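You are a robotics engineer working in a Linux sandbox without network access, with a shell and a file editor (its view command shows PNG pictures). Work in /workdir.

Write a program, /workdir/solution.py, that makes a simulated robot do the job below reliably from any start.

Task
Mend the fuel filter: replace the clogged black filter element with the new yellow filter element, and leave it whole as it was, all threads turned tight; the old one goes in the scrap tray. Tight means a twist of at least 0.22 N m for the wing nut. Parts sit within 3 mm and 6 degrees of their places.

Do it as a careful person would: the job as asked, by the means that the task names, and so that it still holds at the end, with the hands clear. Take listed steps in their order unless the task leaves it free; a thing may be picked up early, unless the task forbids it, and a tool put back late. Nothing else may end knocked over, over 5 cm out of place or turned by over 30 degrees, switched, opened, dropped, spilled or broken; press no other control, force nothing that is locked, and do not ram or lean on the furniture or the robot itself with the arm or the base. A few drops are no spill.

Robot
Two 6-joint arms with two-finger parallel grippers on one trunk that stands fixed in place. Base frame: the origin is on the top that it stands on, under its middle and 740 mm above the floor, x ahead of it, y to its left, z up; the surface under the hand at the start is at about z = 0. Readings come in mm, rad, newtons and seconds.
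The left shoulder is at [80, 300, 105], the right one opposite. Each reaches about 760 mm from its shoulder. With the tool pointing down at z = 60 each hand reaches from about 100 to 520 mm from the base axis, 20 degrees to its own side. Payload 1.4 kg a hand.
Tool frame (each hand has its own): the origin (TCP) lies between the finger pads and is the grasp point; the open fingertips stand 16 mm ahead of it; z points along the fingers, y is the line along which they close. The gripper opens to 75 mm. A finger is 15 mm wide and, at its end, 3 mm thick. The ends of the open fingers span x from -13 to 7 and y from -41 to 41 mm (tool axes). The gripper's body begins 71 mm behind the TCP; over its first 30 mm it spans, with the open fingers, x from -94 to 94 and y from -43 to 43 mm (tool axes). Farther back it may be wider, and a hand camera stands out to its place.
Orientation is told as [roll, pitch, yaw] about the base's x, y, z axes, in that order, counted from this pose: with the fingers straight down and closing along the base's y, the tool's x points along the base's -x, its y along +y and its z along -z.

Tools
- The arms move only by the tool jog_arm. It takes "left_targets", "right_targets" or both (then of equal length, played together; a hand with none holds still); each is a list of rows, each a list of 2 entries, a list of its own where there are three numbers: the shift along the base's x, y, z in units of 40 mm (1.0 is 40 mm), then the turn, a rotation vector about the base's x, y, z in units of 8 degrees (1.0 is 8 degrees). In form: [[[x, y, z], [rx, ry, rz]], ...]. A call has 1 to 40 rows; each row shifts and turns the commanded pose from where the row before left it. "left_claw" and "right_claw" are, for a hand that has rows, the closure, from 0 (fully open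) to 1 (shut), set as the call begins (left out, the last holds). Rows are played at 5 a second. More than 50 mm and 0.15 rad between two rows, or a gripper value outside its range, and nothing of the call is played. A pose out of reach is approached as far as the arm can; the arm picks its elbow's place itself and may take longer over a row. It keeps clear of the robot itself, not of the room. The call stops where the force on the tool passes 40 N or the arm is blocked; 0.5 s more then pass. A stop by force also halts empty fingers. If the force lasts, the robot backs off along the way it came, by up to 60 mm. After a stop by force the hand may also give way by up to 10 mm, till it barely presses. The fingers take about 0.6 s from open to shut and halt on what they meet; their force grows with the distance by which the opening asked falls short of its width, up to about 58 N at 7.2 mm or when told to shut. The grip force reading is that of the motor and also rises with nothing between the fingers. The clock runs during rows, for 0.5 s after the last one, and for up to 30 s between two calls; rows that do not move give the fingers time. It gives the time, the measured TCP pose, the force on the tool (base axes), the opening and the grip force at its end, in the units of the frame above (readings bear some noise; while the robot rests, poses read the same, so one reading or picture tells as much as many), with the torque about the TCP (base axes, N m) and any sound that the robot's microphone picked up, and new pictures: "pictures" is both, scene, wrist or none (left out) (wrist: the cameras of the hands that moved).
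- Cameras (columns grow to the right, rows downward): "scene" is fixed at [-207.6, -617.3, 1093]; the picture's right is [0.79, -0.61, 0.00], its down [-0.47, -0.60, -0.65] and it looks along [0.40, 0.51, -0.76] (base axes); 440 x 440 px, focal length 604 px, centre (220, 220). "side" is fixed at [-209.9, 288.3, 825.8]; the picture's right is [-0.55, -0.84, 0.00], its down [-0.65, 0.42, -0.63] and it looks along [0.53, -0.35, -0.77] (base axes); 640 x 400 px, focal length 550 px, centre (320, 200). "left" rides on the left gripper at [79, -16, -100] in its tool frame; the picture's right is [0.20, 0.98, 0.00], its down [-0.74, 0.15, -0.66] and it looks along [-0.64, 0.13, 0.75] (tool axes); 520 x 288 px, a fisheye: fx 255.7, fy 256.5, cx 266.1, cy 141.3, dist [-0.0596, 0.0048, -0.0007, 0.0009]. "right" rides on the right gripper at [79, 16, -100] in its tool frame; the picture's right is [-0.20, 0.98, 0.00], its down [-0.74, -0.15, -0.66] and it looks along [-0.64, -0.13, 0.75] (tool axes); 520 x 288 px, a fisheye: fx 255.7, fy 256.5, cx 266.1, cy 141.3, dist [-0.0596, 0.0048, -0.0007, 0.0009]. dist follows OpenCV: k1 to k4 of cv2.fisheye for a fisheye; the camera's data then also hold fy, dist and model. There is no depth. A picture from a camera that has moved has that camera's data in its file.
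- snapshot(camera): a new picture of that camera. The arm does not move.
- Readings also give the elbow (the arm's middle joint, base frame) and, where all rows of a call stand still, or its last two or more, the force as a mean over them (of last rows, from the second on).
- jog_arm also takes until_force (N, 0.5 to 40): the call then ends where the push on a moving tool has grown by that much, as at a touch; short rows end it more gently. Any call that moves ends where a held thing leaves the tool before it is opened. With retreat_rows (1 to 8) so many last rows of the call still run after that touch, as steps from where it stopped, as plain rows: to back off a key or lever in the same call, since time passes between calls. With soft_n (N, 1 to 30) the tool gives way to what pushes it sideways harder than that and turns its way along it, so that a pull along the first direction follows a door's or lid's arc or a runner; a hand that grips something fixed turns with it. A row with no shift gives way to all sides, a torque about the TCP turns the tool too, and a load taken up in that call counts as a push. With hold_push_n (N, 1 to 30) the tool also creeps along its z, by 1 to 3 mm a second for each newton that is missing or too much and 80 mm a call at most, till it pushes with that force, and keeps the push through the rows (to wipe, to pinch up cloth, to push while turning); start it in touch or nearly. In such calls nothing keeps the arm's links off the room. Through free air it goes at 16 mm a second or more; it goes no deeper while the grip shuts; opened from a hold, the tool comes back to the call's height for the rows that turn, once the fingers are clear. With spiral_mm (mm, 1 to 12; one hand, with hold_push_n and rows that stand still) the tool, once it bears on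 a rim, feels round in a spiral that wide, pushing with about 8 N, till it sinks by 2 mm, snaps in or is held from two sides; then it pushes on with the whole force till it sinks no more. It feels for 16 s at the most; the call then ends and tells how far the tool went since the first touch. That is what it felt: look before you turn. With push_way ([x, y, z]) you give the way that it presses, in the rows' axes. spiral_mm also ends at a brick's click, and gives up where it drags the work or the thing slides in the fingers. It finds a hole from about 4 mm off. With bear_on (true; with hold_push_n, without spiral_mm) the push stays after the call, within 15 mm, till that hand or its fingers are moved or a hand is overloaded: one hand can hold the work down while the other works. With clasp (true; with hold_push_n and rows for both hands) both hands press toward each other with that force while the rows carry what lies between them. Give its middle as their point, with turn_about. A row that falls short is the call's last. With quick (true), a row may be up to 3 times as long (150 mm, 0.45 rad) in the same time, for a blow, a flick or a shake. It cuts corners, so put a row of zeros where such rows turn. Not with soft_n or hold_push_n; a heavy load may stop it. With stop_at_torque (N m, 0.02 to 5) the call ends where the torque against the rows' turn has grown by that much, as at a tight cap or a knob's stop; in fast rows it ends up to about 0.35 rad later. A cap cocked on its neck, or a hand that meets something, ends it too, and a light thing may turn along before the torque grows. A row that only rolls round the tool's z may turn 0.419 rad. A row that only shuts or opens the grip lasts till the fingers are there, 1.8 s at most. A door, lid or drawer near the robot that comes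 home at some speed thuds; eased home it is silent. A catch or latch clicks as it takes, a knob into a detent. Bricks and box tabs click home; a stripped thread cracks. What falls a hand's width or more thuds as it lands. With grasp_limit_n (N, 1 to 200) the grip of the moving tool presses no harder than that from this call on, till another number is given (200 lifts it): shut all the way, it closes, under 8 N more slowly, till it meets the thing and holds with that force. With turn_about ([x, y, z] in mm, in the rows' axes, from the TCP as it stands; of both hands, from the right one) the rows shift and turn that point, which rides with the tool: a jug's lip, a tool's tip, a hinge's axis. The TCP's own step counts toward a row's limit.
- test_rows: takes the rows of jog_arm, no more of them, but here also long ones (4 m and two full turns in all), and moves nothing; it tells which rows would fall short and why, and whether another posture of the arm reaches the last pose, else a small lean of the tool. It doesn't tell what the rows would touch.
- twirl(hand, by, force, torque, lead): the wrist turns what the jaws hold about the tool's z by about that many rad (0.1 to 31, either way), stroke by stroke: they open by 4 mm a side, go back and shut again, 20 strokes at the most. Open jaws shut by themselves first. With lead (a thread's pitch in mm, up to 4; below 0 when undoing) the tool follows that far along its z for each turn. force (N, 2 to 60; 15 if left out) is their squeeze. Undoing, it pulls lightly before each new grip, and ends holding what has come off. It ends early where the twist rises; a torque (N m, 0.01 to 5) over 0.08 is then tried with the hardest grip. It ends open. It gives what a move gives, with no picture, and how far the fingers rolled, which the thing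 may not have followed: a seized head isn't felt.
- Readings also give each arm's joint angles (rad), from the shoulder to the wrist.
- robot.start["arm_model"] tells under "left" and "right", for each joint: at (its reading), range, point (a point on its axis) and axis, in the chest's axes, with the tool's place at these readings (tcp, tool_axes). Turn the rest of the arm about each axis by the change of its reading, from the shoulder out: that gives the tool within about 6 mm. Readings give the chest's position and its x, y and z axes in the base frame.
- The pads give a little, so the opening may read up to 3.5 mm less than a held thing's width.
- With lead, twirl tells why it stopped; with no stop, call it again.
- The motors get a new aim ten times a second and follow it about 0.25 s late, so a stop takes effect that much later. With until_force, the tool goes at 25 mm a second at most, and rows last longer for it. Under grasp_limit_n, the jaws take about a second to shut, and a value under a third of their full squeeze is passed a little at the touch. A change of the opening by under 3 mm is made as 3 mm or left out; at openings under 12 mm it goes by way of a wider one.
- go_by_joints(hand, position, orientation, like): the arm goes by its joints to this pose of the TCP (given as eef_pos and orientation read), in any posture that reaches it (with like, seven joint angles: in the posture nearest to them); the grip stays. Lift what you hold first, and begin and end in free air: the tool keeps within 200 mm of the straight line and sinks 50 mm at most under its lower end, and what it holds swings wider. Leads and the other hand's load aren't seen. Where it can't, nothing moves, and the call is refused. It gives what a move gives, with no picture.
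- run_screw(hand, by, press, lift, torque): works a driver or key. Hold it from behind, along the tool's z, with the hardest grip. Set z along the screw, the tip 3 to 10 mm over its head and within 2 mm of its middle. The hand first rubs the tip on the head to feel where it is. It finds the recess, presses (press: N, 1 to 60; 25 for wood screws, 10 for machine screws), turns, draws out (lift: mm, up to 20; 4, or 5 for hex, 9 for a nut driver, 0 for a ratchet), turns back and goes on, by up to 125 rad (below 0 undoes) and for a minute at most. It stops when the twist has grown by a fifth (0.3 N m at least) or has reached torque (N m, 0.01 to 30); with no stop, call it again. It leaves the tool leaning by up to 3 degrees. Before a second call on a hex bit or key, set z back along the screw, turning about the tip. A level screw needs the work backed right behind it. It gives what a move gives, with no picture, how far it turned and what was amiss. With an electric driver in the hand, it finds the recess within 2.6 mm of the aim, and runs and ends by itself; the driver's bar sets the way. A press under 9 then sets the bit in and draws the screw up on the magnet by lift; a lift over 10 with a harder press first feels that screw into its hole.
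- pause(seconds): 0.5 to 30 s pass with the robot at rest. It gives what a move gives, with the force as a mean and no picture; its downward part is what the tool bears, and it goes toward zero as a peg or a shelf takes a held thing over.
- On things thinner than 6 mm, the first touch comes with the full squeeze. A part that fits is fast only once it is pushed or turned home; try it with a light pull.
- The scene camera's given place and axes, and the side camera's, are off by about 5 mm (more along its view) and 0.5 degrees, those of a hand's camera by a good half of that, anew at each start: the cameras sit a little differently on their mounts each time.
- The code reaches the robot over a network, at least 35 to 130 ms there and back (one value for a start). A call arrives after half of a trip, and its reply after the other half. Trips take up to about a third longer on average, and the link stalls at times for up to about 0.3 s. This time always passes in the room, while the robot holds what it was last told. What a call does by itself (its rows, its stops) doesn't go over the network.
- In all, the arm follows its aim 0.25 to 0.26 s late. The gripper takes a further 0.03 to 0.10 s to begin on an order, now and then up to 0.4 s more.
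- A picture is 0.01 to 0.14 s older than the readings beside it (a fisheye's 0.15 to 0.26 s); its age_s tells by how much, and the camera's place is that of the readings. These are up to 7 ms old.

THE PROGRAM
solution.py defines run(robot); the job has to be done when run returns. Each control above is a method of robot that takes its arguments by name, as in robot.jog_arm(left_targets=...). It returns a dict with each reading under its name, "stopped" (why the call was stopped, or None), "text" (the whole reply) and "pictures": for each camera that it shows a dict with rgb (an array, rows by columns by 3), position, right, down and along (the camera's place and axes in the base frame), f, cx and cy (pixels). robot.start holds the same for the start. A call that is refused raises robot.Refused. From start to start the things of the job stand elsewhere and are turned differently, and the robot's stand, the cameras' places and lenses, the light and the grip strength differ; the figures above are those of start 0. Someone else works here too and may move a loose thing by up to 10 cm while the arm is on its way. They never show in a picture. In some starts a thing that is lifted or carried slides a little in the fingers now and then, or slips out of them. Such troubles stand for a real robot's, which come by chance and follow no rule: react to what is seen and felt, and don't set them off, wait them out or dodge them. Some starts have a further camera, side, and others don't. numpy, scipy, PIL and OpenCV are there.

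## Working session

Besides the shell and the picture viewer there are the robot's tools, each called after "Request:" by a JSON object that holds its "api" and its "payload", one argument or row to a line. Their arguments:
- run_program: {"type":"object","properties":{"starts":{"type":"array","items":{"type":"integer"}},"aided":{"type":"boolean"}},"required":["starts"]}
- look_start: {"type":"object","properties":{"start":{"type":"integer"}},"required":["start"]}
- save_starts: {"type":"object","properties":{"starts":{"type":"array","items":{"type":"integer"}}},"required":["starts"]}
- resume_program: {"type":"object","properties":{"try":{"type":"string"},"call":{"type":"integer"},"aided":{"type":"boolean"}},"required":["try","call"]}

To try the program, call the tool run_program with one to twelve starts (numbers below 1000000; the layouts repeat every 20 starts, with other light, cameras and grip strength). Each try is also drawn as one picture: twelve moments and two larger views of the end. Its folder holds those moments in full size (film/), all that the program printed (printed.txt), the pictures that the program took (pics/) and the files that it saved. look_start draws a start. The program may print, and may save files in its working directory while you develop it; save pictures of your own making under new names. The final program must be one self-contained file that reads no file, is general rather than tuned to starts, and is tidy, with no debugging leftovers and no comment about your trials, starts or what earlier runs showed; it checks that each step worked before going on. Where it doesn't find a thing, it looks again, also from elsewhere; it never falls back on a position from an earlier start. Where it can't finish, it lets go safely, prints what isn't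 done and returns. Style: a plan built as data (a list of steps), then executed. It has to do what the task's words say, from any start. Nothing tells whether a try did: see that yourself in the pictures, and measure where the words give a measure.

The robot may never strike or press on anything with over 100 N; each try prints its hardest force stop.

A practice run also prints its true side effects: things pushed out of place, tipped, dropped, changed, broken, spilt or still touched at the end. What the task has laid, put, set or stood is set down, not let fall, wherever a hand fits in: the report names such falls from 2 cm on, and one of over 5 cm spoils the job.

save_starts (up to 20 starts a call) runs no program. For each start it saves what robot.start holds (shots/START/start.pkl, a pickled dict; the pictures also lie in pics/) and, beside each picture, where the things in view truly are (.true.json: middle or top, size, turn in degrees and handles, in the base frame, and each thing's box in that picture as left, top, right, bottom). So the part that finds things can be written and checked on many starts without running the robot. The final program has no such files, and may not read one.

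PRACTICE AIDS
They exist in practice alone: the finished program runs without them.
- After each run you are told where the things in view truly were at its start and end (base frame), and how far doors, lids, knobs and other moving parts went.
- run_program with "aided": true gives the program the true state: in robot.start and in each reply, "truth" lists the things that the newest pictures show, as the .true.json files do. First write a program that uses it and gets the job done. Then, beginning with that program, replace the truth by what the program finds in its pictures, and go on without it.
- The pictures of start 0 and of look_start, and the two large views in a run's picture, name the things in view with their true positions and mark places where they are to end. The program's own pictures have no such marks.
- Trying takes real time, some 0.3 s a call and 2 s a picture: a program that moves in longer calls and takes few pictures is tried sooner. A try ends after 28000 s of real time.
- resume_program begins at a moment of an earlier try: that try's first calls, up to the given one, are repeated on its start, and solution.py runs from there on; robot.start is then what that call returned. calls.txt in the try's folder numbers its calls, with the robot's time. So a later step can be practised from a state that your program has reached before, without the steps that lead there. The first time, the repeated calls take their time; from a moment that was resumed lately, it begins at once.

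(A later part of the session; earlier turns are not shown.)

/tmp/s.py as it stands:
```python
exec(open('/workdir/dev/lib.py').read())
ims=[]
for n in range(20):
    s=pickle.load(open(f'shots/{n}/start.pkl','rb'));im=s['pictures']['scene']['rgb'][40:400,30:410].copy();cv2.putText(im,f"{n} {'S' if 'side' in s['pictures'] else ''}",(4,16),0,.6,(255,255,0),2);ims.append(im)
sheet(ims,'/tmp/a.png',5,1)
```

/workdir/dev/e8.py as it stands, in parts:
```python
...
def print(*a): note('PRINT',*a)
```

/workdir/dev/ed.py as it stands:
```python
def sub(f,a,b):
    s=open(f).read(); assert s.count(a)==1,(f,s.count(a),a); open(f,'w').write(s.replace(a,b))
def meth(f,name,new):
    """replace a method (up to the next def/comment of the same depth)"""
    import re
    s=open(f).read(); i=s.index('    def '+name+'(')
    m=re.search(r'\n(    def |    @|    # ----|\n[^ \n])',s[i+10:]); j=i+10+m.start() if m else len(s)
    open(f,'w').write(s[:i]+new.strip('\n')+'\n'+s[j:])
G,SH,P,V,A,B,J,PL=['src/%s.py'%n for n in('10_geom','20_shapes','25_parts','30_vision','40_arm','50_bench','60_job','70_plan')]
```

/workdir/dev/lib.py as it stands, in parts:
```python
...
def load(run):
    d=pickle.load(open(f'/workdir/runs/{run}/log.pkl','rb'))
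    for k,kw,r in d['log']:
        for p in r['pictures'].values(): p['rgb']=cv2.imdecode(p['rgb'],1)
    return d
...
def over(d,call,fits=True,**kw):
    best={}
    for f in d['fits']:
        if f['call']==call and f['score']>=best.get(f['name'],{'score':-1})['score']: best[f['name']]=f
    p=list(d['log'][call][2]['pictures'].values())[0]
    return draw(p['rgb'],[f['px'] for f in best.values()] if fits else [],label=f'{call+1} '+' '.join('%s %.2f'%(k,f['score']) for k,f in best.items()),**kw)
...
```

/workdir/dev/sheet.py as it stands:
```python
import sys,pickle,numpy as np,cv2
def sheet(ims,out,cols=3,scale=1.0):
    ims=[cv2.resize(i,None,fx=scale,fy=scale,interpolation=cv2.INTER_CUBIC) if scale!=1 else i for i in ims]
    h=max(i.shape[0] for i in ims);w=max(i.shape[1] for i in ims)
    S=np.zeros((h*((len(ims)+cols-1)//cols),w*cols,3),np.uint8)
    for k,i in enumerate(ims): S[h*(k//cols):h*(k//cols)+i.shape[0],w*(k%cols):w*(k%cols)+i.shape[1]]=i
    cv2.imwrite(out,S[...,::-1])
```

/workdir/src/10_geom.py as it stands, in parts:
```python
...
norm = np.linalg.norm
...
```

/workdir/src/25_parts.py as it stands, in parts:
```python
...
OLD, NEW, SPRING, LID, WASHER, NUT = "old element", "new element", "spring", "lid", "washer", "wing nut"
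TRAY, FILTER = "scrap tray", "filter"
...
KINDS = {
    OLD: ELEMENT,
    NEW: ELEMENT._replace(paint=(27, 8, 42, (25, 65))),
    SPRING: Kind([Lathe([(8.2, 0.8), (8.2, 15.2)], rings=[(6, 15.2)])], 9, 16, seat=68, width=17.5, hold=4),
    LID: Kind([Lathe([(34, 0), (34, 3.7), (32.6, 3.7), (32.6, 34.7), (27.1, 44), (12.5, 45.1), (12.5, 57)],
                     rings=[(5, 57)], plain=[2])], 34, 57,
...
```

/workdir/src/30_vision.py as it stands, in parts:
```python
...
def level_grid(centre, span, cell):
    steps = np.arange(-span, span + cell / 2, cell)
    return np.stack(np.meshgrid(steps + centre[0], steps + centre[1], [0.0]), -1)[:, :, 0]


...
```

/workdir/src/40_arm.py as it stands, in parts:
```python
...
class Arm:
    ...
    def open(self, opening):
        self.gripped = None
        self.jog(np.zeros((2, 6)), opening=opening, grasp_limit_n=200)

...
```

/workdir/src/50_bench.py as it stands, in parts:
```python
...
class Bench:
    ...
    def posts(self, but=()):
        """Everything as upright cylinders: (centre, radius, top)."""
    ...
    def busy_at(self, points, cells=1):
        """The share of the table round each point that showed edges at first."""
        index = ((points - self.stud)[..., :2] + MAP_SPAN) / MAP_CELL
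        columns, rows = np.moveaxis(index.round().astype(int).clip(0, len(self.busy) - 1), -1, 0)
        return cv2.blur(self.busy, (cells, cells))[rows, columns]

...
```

View /tmp/s.png

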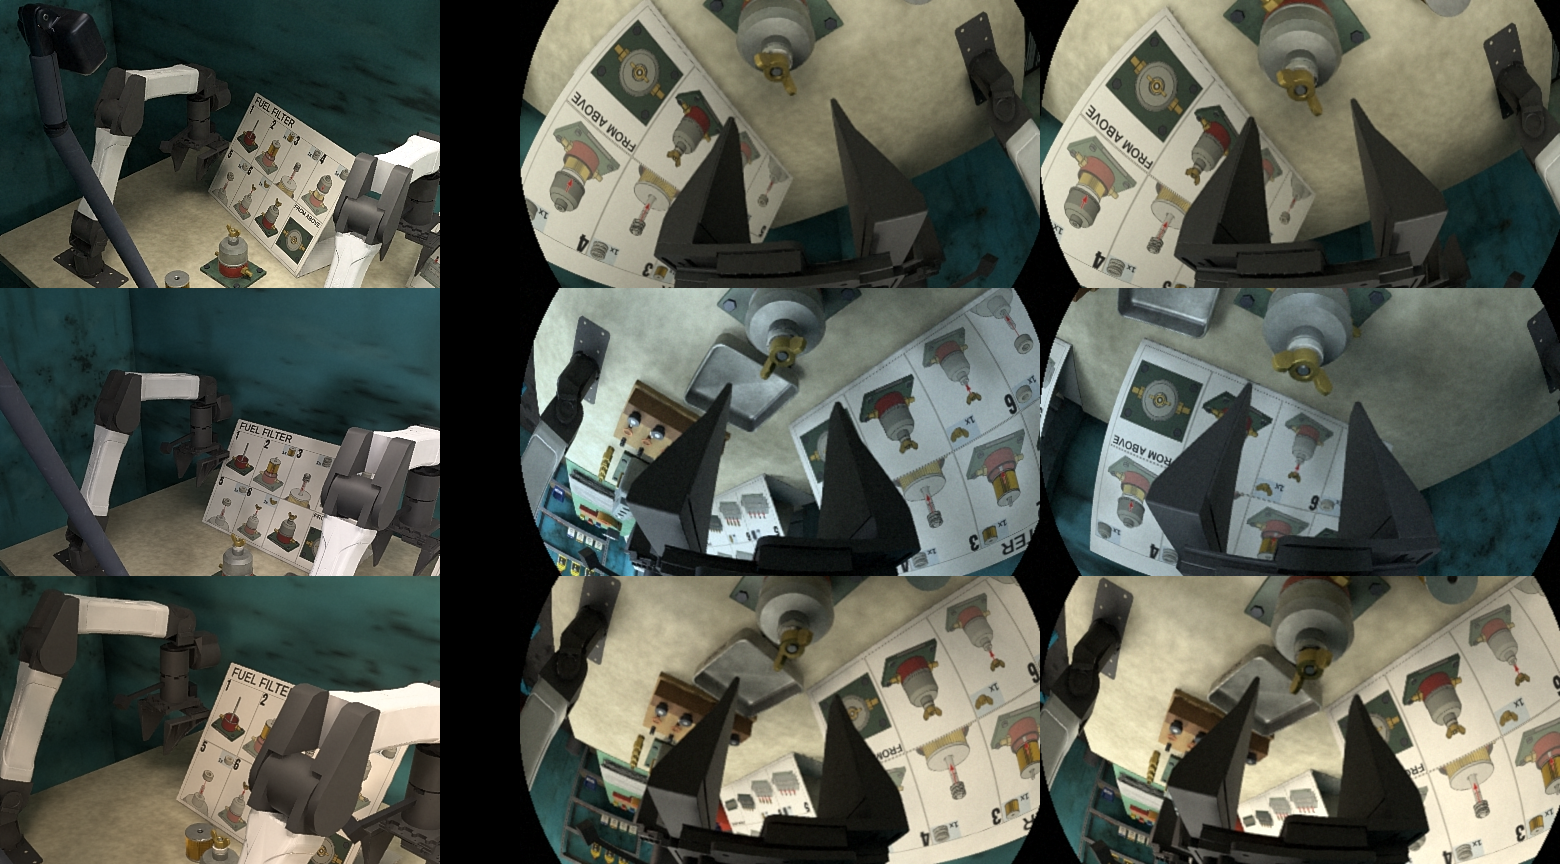

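```bash
cd /workdir && cat > /tmp/e.py <<'E'
exec(open('dev/ed.py').read())
meth(B,'free_spots','''
    def free_spots(self, name):
        """Places on bare table where a part can wait, best first: near the filter, with room all round,
        not close under the robot, away from the tray."""
        spots = level_grid(self.stud, 330, 15).reshape(-1, 3)
        busy = self.busy_at(spots, 31)
        circles = [post[:2] for post in self.posts([name])] + [(spot, 45) for spot in self.shunned]
        gap = np.min([norm(spots[:, :2] - c[:2], axis=1) - r for c, r in circles], 0) - KINDS[name].radius
        from_robot = np.min([norm(spots - centre, axis=1) for centre, _, _ in self.robot_parts], 0)
        away, to_tray = spots - self.stud, self.at[TRAY][:3, 3] - self.stud
        cost = (0.7 * norm(away, axis=1) + 500 * busy + 1000 * self.busy_at(spots, 81) + 3 * (45 - gap).clip(0)
                + away[:, 0].clip(50) + 2 * (away @ to_tray / norm(to_tray)).clip(0) + 2 * (215 - from_robot).clip(0))
        fit = (gap > 18) & (busy < 0.15) & (from_robot > 125) & (spots[:, 0] > 110) & (away[:, 0] < 110)
        return [spots[i] for i in np.argsort(cost) if fit[i]]
''')
E
python3 /tmp/e.py; timeout 500 python3 -u -W ignore dev/t16.py
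```

```text
022_start42 [238. -21.] 2 ['[283. 114.] l 0.10 0', '[223.  84.] l 0.25 0', '[238. 174.] l 0.25 0', '[313.  69.] l 0.10 0']
022_start43 [256.  51.] 2 ['[256. 201.] l 0.05 0', '[331. 171.] l 0.05 0', '[301. 291.] l 0.20 0', '[151. 126.] l 0.05 0']
022_start44 [255. -79.] 0 ['[240.  71.] l 0.20 0', '[315.  41.] l 0.15 0', '[330. 131.] l 0.30 0', '[360. -19.] l 0.15 0']
022_start45 [293.   8.] 0 ['[293. 158.] l 0.05 0', '[203. 113.] l 0.05 0', '[338. 248.] l 0.20 0', '[353. 128.] l 0.05 0']
022_start46 [266.  30.] 0 ['[266. 180.] l 0.05 0', '[221. 135.] l 0.05 0.8', '[281. 285.] l 0.10 0', '[311. 135.] l 0.05 0']
022_start47 [292. 126.] 0 ['[292. 276.] l 0.05 0', '[367. 246.] l 0.05 0', '[337. 366.] l 0.15 0', '[322. 231.] l 0.05 0']
022_start48 [275.  32.] 0 ['[320. 167.] l 0.10 0', '[185. 122.] l 0.15 0', '[320. 272.] l 0.25 0', '[260. 137.] l 0.10 -0.4']
022_start49 [266.  27.] 1 ['[266. 177.] l 0.05 0', '[191. 132.] l 0.10 0', '[311. 267.] l 0.20 0', '[326. 147.] l 0.05 0']
022_start50 [221.  26.] 11 ['[266. 221.] l 0.10 0', '[206. 146.] l 0.10 0.4', '[266. 326.] l 0.25 0', '[326.  41.] l 0.10 0']
022_start51 [294. -61.] 2 ['[339.  74.] l 0.20 0', '[249.  74.] r 0.10 0', '[ 159. -121.] r 0.25 0', '[189. 104.] r 0.10 0']
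022_start52 [285. -79.] 3 ['[240.  71.] r 0.05 0', '[ 180. -109.] r 0.05 0.4', '[315. 146.] l 0.35 0', '[180. 116.] r 0.10 0']
022_start53 [251. -37.] 0 ['[251. 113.] l 0.10 0', '[326.  83.] l 0.10 0', '[296. 203.] l 0.25 0', '[206.  68.] l 0.10 0']
025_start54 [250. -86.] 0 ['[295.  49.] r 0.05 -0.4', '[355. -11.] r 0.05 0.8', '[340. 139.] l 0.35 0', '[235.  19.] r 0.05 0']
025_start55 [254. -16.] 2 ['[254. 134.] l 0.10 0', '[179. 119.] l 0.10 0', '[299. 224.] l 0.25 0', '[314. 104.] l 0.10 0']
025_start56 [224.  31.] 9 ['[239. 181.] l 0.05 0', '[284. 136.] l 0.05 0', '[269. 286.] l 0.20 0', '[239. 121.] l 0.25 -0.8']
025_start57 [247. -22.] 2 ['[172.  98.] r 0.05 0', '[277.  83.] l 0.10 0', '[292. 248.] l 0.20 0', '[232.  83.] l 0.10 -0.4']
025_start58 [267.  11.] 0 ['[342. 131.] l 0.05 0', '[177. 116.] l 0.05 0', '[327. 236.] l 0.20 0', '[372.  26.] l 0.05 0']
025_start59 [244.  52.] 3 ['[259. 202.] l 0.05 0', '[319. 157.] l 0.05 0', '[274. 307.] l 0.15 0', '[214. 157.] l 0.10 0']
```

View /tmp/s.png

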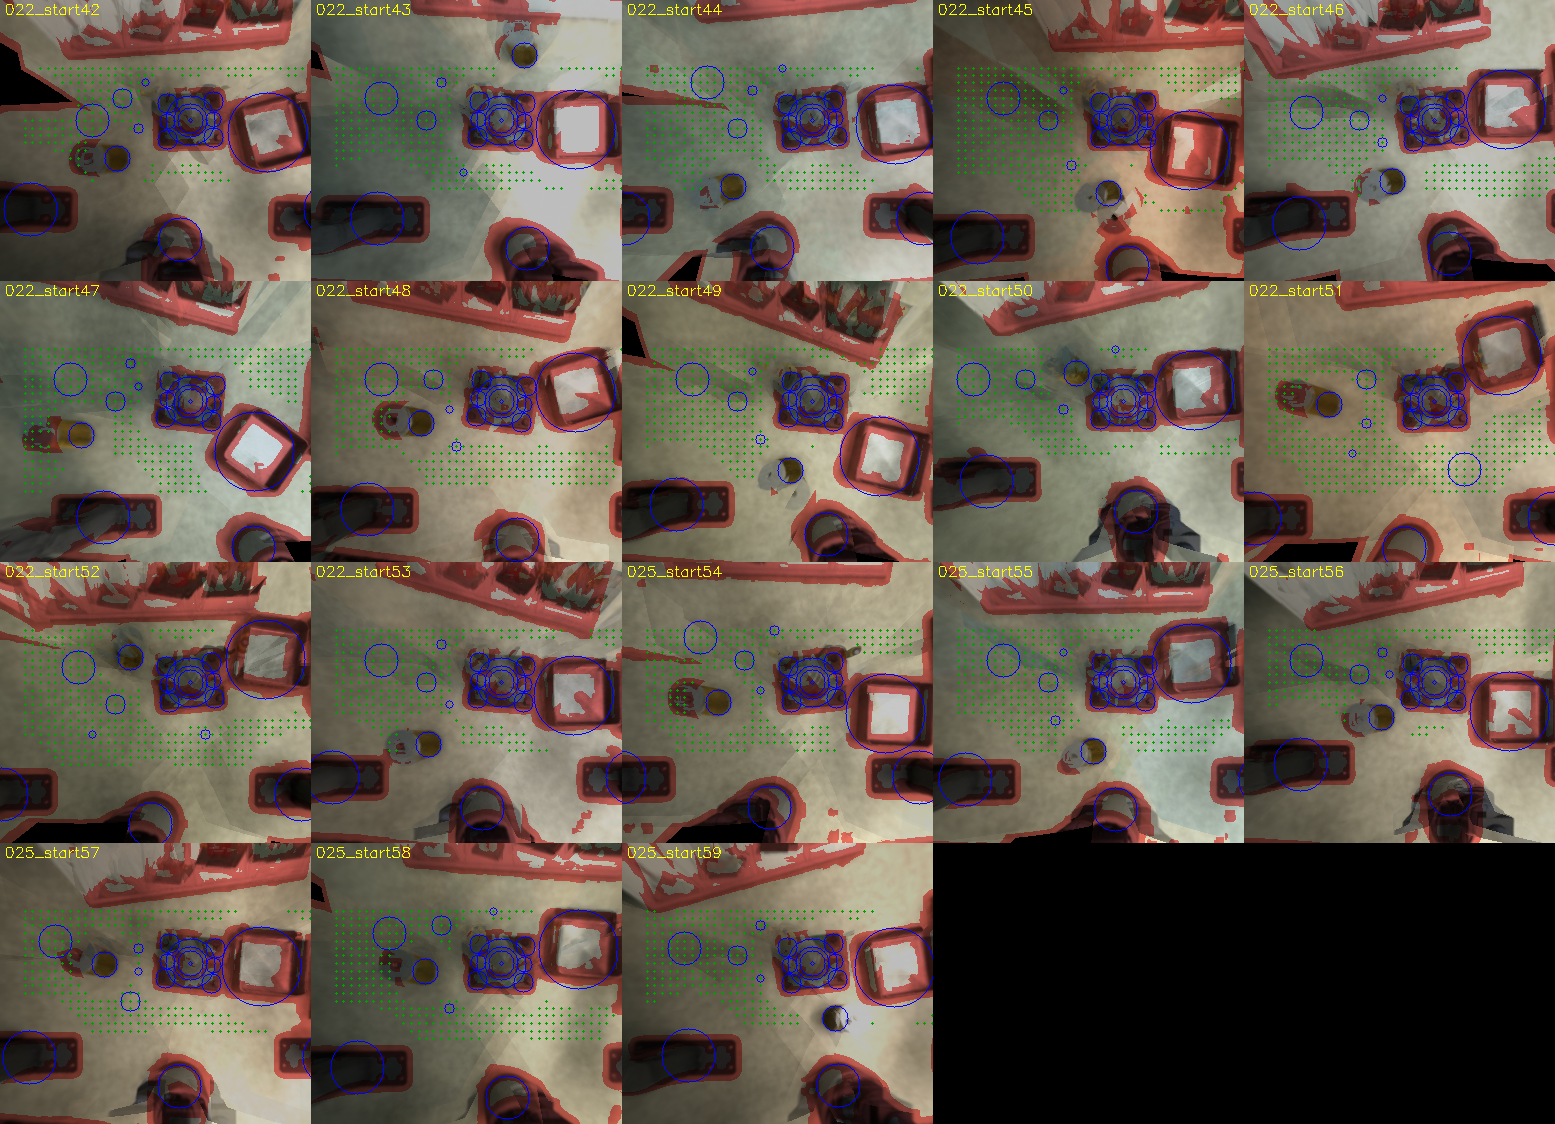

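```bash
cd /workdir && for r in 54 59; do awk '/MOVED spring/{p=1}p' runs/025_start$r/out.txt | sed 's/  */ /g' | grep -Ev " self | grasp | cand |would fall|PRINT" | cut -c1-200 | head -32; echo; done
```

```text
[458] MOVED spring [ 78. 152.] [-50. 57.]
[458] STEP put the spring on the stud
[459] hold left 0.05 [0 0]
[461] sight spring [12.35 -8.23 0.49 -0. 0.01 -0. ] 0.08 87 z 0.49 yaw -72 err [ 63.2 -66. 0.5] tilt 0/0
[473] locate spring 0 err [ 0.6 -1.3 0. ] tilt 0/0
[482] hold right 0.15 [0 0]
[485] sight spring [ 0.32 3.8 -0.66 -0.02 -0.04 -0. ] 0.36 87 z -0.66 yaw 88 err [ 0.9 2.5 -0.7] tilt 0/0
[486] >> ["right hand out of reach, approached as far as the arm can: row 6 (row 6: the arm would meet the robot's body; short by 7.0 mm and 0.0 rad)"]
[487] >> ['right hand out of reach, approached as far as the arm can: row 2 (row 2: the arm would meet the other arm; short by 5.0 mm and 0.0 rad)']
[487] TROUBLE something is in the way of the right hand
[496] hold right 0.15 [0 0]
[498] sight spring [ 0.78 0.61 -0.6 -0.04 -0.05 -0. ] 0.40 87 z -1.25 yaw 88 err [ 1.7 3.1 -1.3] tilt 0/0
[499] >> ["right hand out of reach, approached as far as the arm can: row 5 (row 5: the arm would meet the robot's body; short by 8.0 mm and 0.0 rad)"]
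[500] >> ["right hand out of reach, approached as far as the arm can: row 2 (row 2: the arm would meet the robot's body; short by 5.0 mm and 0.0 rad)"]
[500] TROUBLE something is in the way of the right hand
[509] hold right 0.15 [0 0]
[511] sight spring [-0.08 0.48 -0.48 -0.03 0.02 -0. ] 0.38 87 z -1.74 yaw 88 err [ 1.7 3.5 -1.7] tilt 0/0
[512] >> ["right hand out of reach, approached as far as the arm can: row 4 (row 4: the arm would meet the robot's body; short by 6.0 mm and 0.0 rad)"]
[513] >> ['right hand out of reach, approached as far as the arm can: row 2 (row 2: the arm would meet the other arm; short by 4.0 mm and 0.0 rad)']
[513] TROUBLE something is in the way of the right hand
[515] >> ['right hand out of reach, approached as far as the arm can: row 6 (row 6: the arm would meet the other arm; short by 4.0 mm and 0.0 rad)']
[521] hold right 0.15 [0 0]
[523] sight spring [ 0.09 0.3 -0.58 -0.03 -0.06 -0. ] 0.48 87 z -2.32 yaw 88 err [ 1.7 3.8 -2.3] tilt 0/0
[524] >> ["right hand out of reach, approached as far as the arm can: row 4 (row 4: the arm would meet the robot's body; short by 6.0 mm and 0.0 rad)"]
[525] >> ['right hand out of reach, approached as far as the arm can: row 2 (row 2: the arm would meet the other arm; short by 4.0 mm and 0.0 rad)']
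[525] TROUBLE something is in the way of the right hand
[528] cpu 49.440357253
```

```bash
cd /workdir && awk '/STEP odd/{n++} n>=5' runs/025_start54/out.txt | sed 's/  */ /g' | grep -Ev " self | grasp | cand |would fall|PRINT| down " | cut -c1-150 | head -24; cat > /tmp/a.py <<'E'
exec(open('dev/lib.py').read())
d=load('025_start54')
cs=sorted({f['call'] for f in d['fits'] if f['name']==SPRING and f['prior'][3,3]>1e-6 and f['prior'][3,3]==f['prior'][4,4]})
print(cs)
sheet([over(d,c,fits=f,box=(200,20,340,150),k=2.6) for f in (False,True) for c in cs[1:5]],'/tmp/s.png',cols=4)
E
python3 /tmp/a.py
```

```text
[370] STEP odd
[374] hold left 0.05 [0 0]
[377] sight spring [ 1.59 1.02 0.01 -0. 0. -0. ] 0.50 18 z -0.09 yaw -67 err [-2.1 -2.1 -0.1] tilt 0/0
[381] settled [-0.02 -0.85 0.03]
[382] sight spring [0. 0. 0. 0. 0. 0.] 0.00 0 z -0.09 yaw -67 err [-2.1 -2.1 -0.1] tilt 0/0
[382] TROUBLE the spring is not between the fingers
[388] hold left 0.05 [0 0]
[390] sight spring [-0.65 1.68 -0.04 -0. -0. -0. ] 0.55 13 z -0.13 yaw -66 err [-2.8 -0.4 -0.1] tilt 0/0
[393] settled [ 0.84 -0.4 0.38]
[394] sight spring [0. 0. 0. 0. 0. 0.] 0.00 0 z -0.13 yaw -66 err [-2.8 -0.4 -0.1] tilt 0/0
[394] TROUBLE the spring is not between the fingers
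[400] hold left 0.05 [0 0]
[402] sight spring [0. 0. 0. 0. 0. 0.] 0.00 0 z -0.13 yaw -66 err [-2.8 -0.4 -0.1] tilt 0/0
[414] locate spring 0 err [-0.6 0.4 0. ] tilt 0/0
[418] hold left 0.05 [0 0]
[420] sight spring [0. 0. 0. 0. 0. 0.] 0.00 0 z 0.00 yaw -66 err [-0.6 0.4 -0. ] tilt 0/0
[432] locate spring 0 err [-0.6 0.7 0. ] tilt 0/0
[436] hold left 0.05 [0 0]
[438] sight spring [0. 0. 0. 0. 0. 0.] 0.00 0 z 0.00 yaw -66 err [-0.6 0.7 -0. ] tilt 0/0
[450] locate spring 0 err [-0.5 0.4 0. ] tilt 0/0
[454] hold left 0.05 [0 0]
[456] sight spring [0. 0. 0. 0. 0. 0.] 0.00 0 z 0.00 yaw -66 err [-0.5 0.4 0. ] tilt 0/0
[468] locate spring 0 err [-0.5 -0.1 0. ] tilt 0/0
[468] TROUBLE the spring is not where it was seen
[256, 376, 381, 389, 393, 401, 419, 437, 455, 474, 492, 510, 515]
```

View /tmp/s.png

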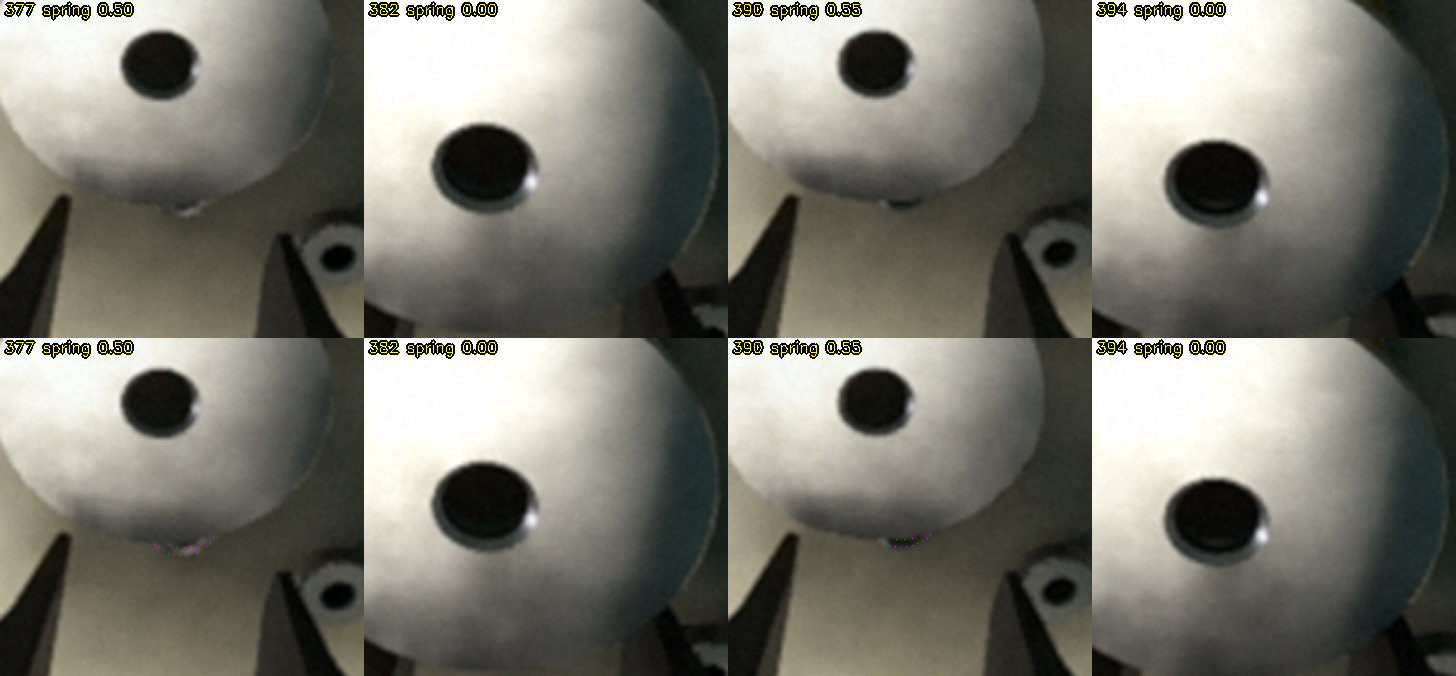

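```bash
cd /workdir && grep -h "would fall short" runs/*/out.txt | sed -E 's/^.*would fall short/WFS/; s/short by [0-9.]+ mm and [0-9.]+ rad/SB/; s/\[[-0-9., ]+\]/V/' | sort | uniq -c | sort -rn | cut -c1-220 | head -30; python3 - <<'E'
import pickle
d=pickle.load(open('/workdir/runs/025_start56/log.pkl','rb'))
t=[r for k,kw,r in d['log'] if k=='test_rows']
print(t[0]); print([r for r in t if 'short' in r['text']][0].keys())
E
```

```text
    116 WFS: row 1, 2 (row 1: the arm would meet the robot's body; SB; another posture of the arm reaches the last pose)"]
     89 WFS: row 1, 2 (row 1: the arm would meet the other arm; SB; no clear posture reaches the last pose from here; it does with the tool turned by V rad about the base axes)']
     62 WFS: row 1, 2 (row 1: the arm would meet the other arm; SB; no clear posture reaches the last pose from here)']
     32 WFS: row 2 (row 2: the arm would meet the robot's body; SB; no clear posture reaches the last pose from here; it does with the tool turned by V rad about the base axes)"]
     26 WFS: row 1, 2 (row 1: the arm would meet the other arm; SB; another posture of the arm reaches the last pose)']
     18 WFS: row 1, 2 (row 1: the arm would meet the robot's body; SB; no clear posture reaches the last pose from here; it does with the tool turned by V rad about the base axes)"]
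      7 WFS: row 1, 2 (row 1: joint 6 at its end (1 is at the shoulder); SB; no clear posture reaches the last pose from here; it does with the tool turned by V rad about the base axes)']
      6 WFS: row 2 (row 2: the arm would meet the other arm; SB; no clear posture reaches the last pose from here; it does with the tool turned by V rad about the base axes)']
      5 WFS: row 2 (row 2: the arm would meet the robot's body; SB; no clear posture reaches the last pose from here)"]
      4 WFS': "row 2 (row 2: the arm would meet the robot's body; SB; no clear posture reaches the last pose from here; it does with the tool turned by V rad about the base axes)", 'pictures': {}}
      2 WFS: row 2 (row 2: the arm would meet the other arm; SB; no clear posture reaches the last pose from here)']
      2 WFS: row 1, 2 (row 1: joint 6 at its end (1 is at the shoulder); SB; no clear posture reaches the last pose from here)']
      1 WFS: row 1, 2 (row 1: joint 4, 6 at its end (1 is at the shoulder); SB; another posture of the arm reaches the last pose)']
      1 WFS: row 1 (row 1: the arm would meet the robot's body; SB; another posture of the arm reaches the last pose)"]
      1 WFS: row 1 (row 1: the arm would meet the other arm; SB; another posture of the arm reaches the last pose)']
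      1 WFS': "row 1, 2 (row 1: the arm would meet the robot's body; SB; no clear posture reaches the last pose from here)", 'pictures': {}}
{'stopped': None, 'text': 'every row is in reach', 'every row is in reach': '', 'truth': [{'name': 'yellow filter element', 'centre': [150.0, 137.0, 25.0], 'size': [54.0, 54.0, 50.0], 'yaw': -51.0, 'tilt': 0, 'foot_top_z': [0.0, 50.0]}, {'name': 'filter lid', 'centre': [222.0, 33.0, 73.0], 'size': [68.0, 68.0, 57.0], 'yaw': -93.0, 'tilt': 0, 'foot_top_z': [44.0, 101.0]}, {'name': 'nylon sealing washer', 'centre': [222.0, 33.0, 105.0], 'size': [23.0, 22.0, 8.0], 'yaw': -93.0, 'tilt': 0, 'foot_top_z': [101.0, 109.0]}, {'name': 'wing nut', 'centre': [236.0, 150.0, 10.0], 'size': [41.0, 18.0, 21.0], 'yaw': -41.0, 'tilt': 0, 'foot_top_z': [0.0, 21.0]}, {'name': 'scrap', 'top': [164.0, -117.0, 4.0], 'size': [114.0, 114.0], 'yaw': -90.0}, {'name': 'copper washer', 'centre': [282.0, -346.0, 21.0], 'size': [22.0, 21.0, 2.0], 'yaw': -93.0, 'tilt': 0, 'foot_top_z': [20.0, 22.0]}, {'name': 'copper washer', 'centre': [237.0, -343.0, 21.0], 'size': [22.0, 21.0, 2.0], 'yaw': -93.0, 'tilt': 0, 'foot_top_z': [20.0, 22.0]}, {'name': 'valve spring', 'centre': [279.0, -395.0, 22.0], 'size': [12.0, 12.0, 19.0], 'yaw': -93.0, 'tilt': 0, 'foot_top_z': [12.0, 31.0]}, {'name': 'delivery valve', 'centre': [284.0, -294.0, 23.0], 'size': [22.0, 22.0, 22.0], 'yaw': -93.0, 'tilt': 0, 'foot_top_z': [12.0, 34.0]}, {'name': 'valve spring', 'centre': [234.0, -393.0, 22.0], 'size': [12.0, 12.0, 19.0], 'yaw': -93.0, 'tilt': 0, 'foot_top_z': [12.0, 31.0]}, {'name': 'delivery valve', 'centre': [239.0, -292.0, 23.0], 'size': [22.0, 22.0, 22.0], 'yaw': -93.0, 'tilt': 0, 'foot_top_z': [12.0, 34.0]}, {'name': 'pump barrel', 'centre': [287.0, -238.0, 36.0], 'size': [22.0, 22.0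, 47.0], 'yaw': -93.0, 'tilt': 0, 'foot_top_z': [12.0, 59.0]}, {'name': 'copper washer', 'centre': [192.0, -341.0, 21.0], 'size': [22.0, 21.0, 2.0], 'yaw': -93.0, 'tilt': 0, 'foot_top_z': [20.0, 22.0]}, {'name': 'pump barrel', 'centre': [242.0, -236.0, 36.0], 'size': [22.0, 22.0, 47.0], 'yaw': -93.0, 'tilt': 0, 'foot_top_z': [12.0, 59.0]}, {'name': 'parts board', 'centre': [216.0, -312.0, 22.0], 'size': [200.0, 190.0, 44.0], 'yaw': -93.0, 'tilt': 0, 'foot_top_z': [0.0, 44.0]}, {'name': 'valve spring', 'centre': [189.0, -391.0, 22.0], 'size': [12.0, 12.0, 19.0], 'yaw': -93.0, 'tilt': 0, 'foot_top_z': [12.0, 31.0]}], 'pictures': {}}
dict_keys(['stopped', 'text', 'left hand would fall short', 'truth', 'pictures'])
```

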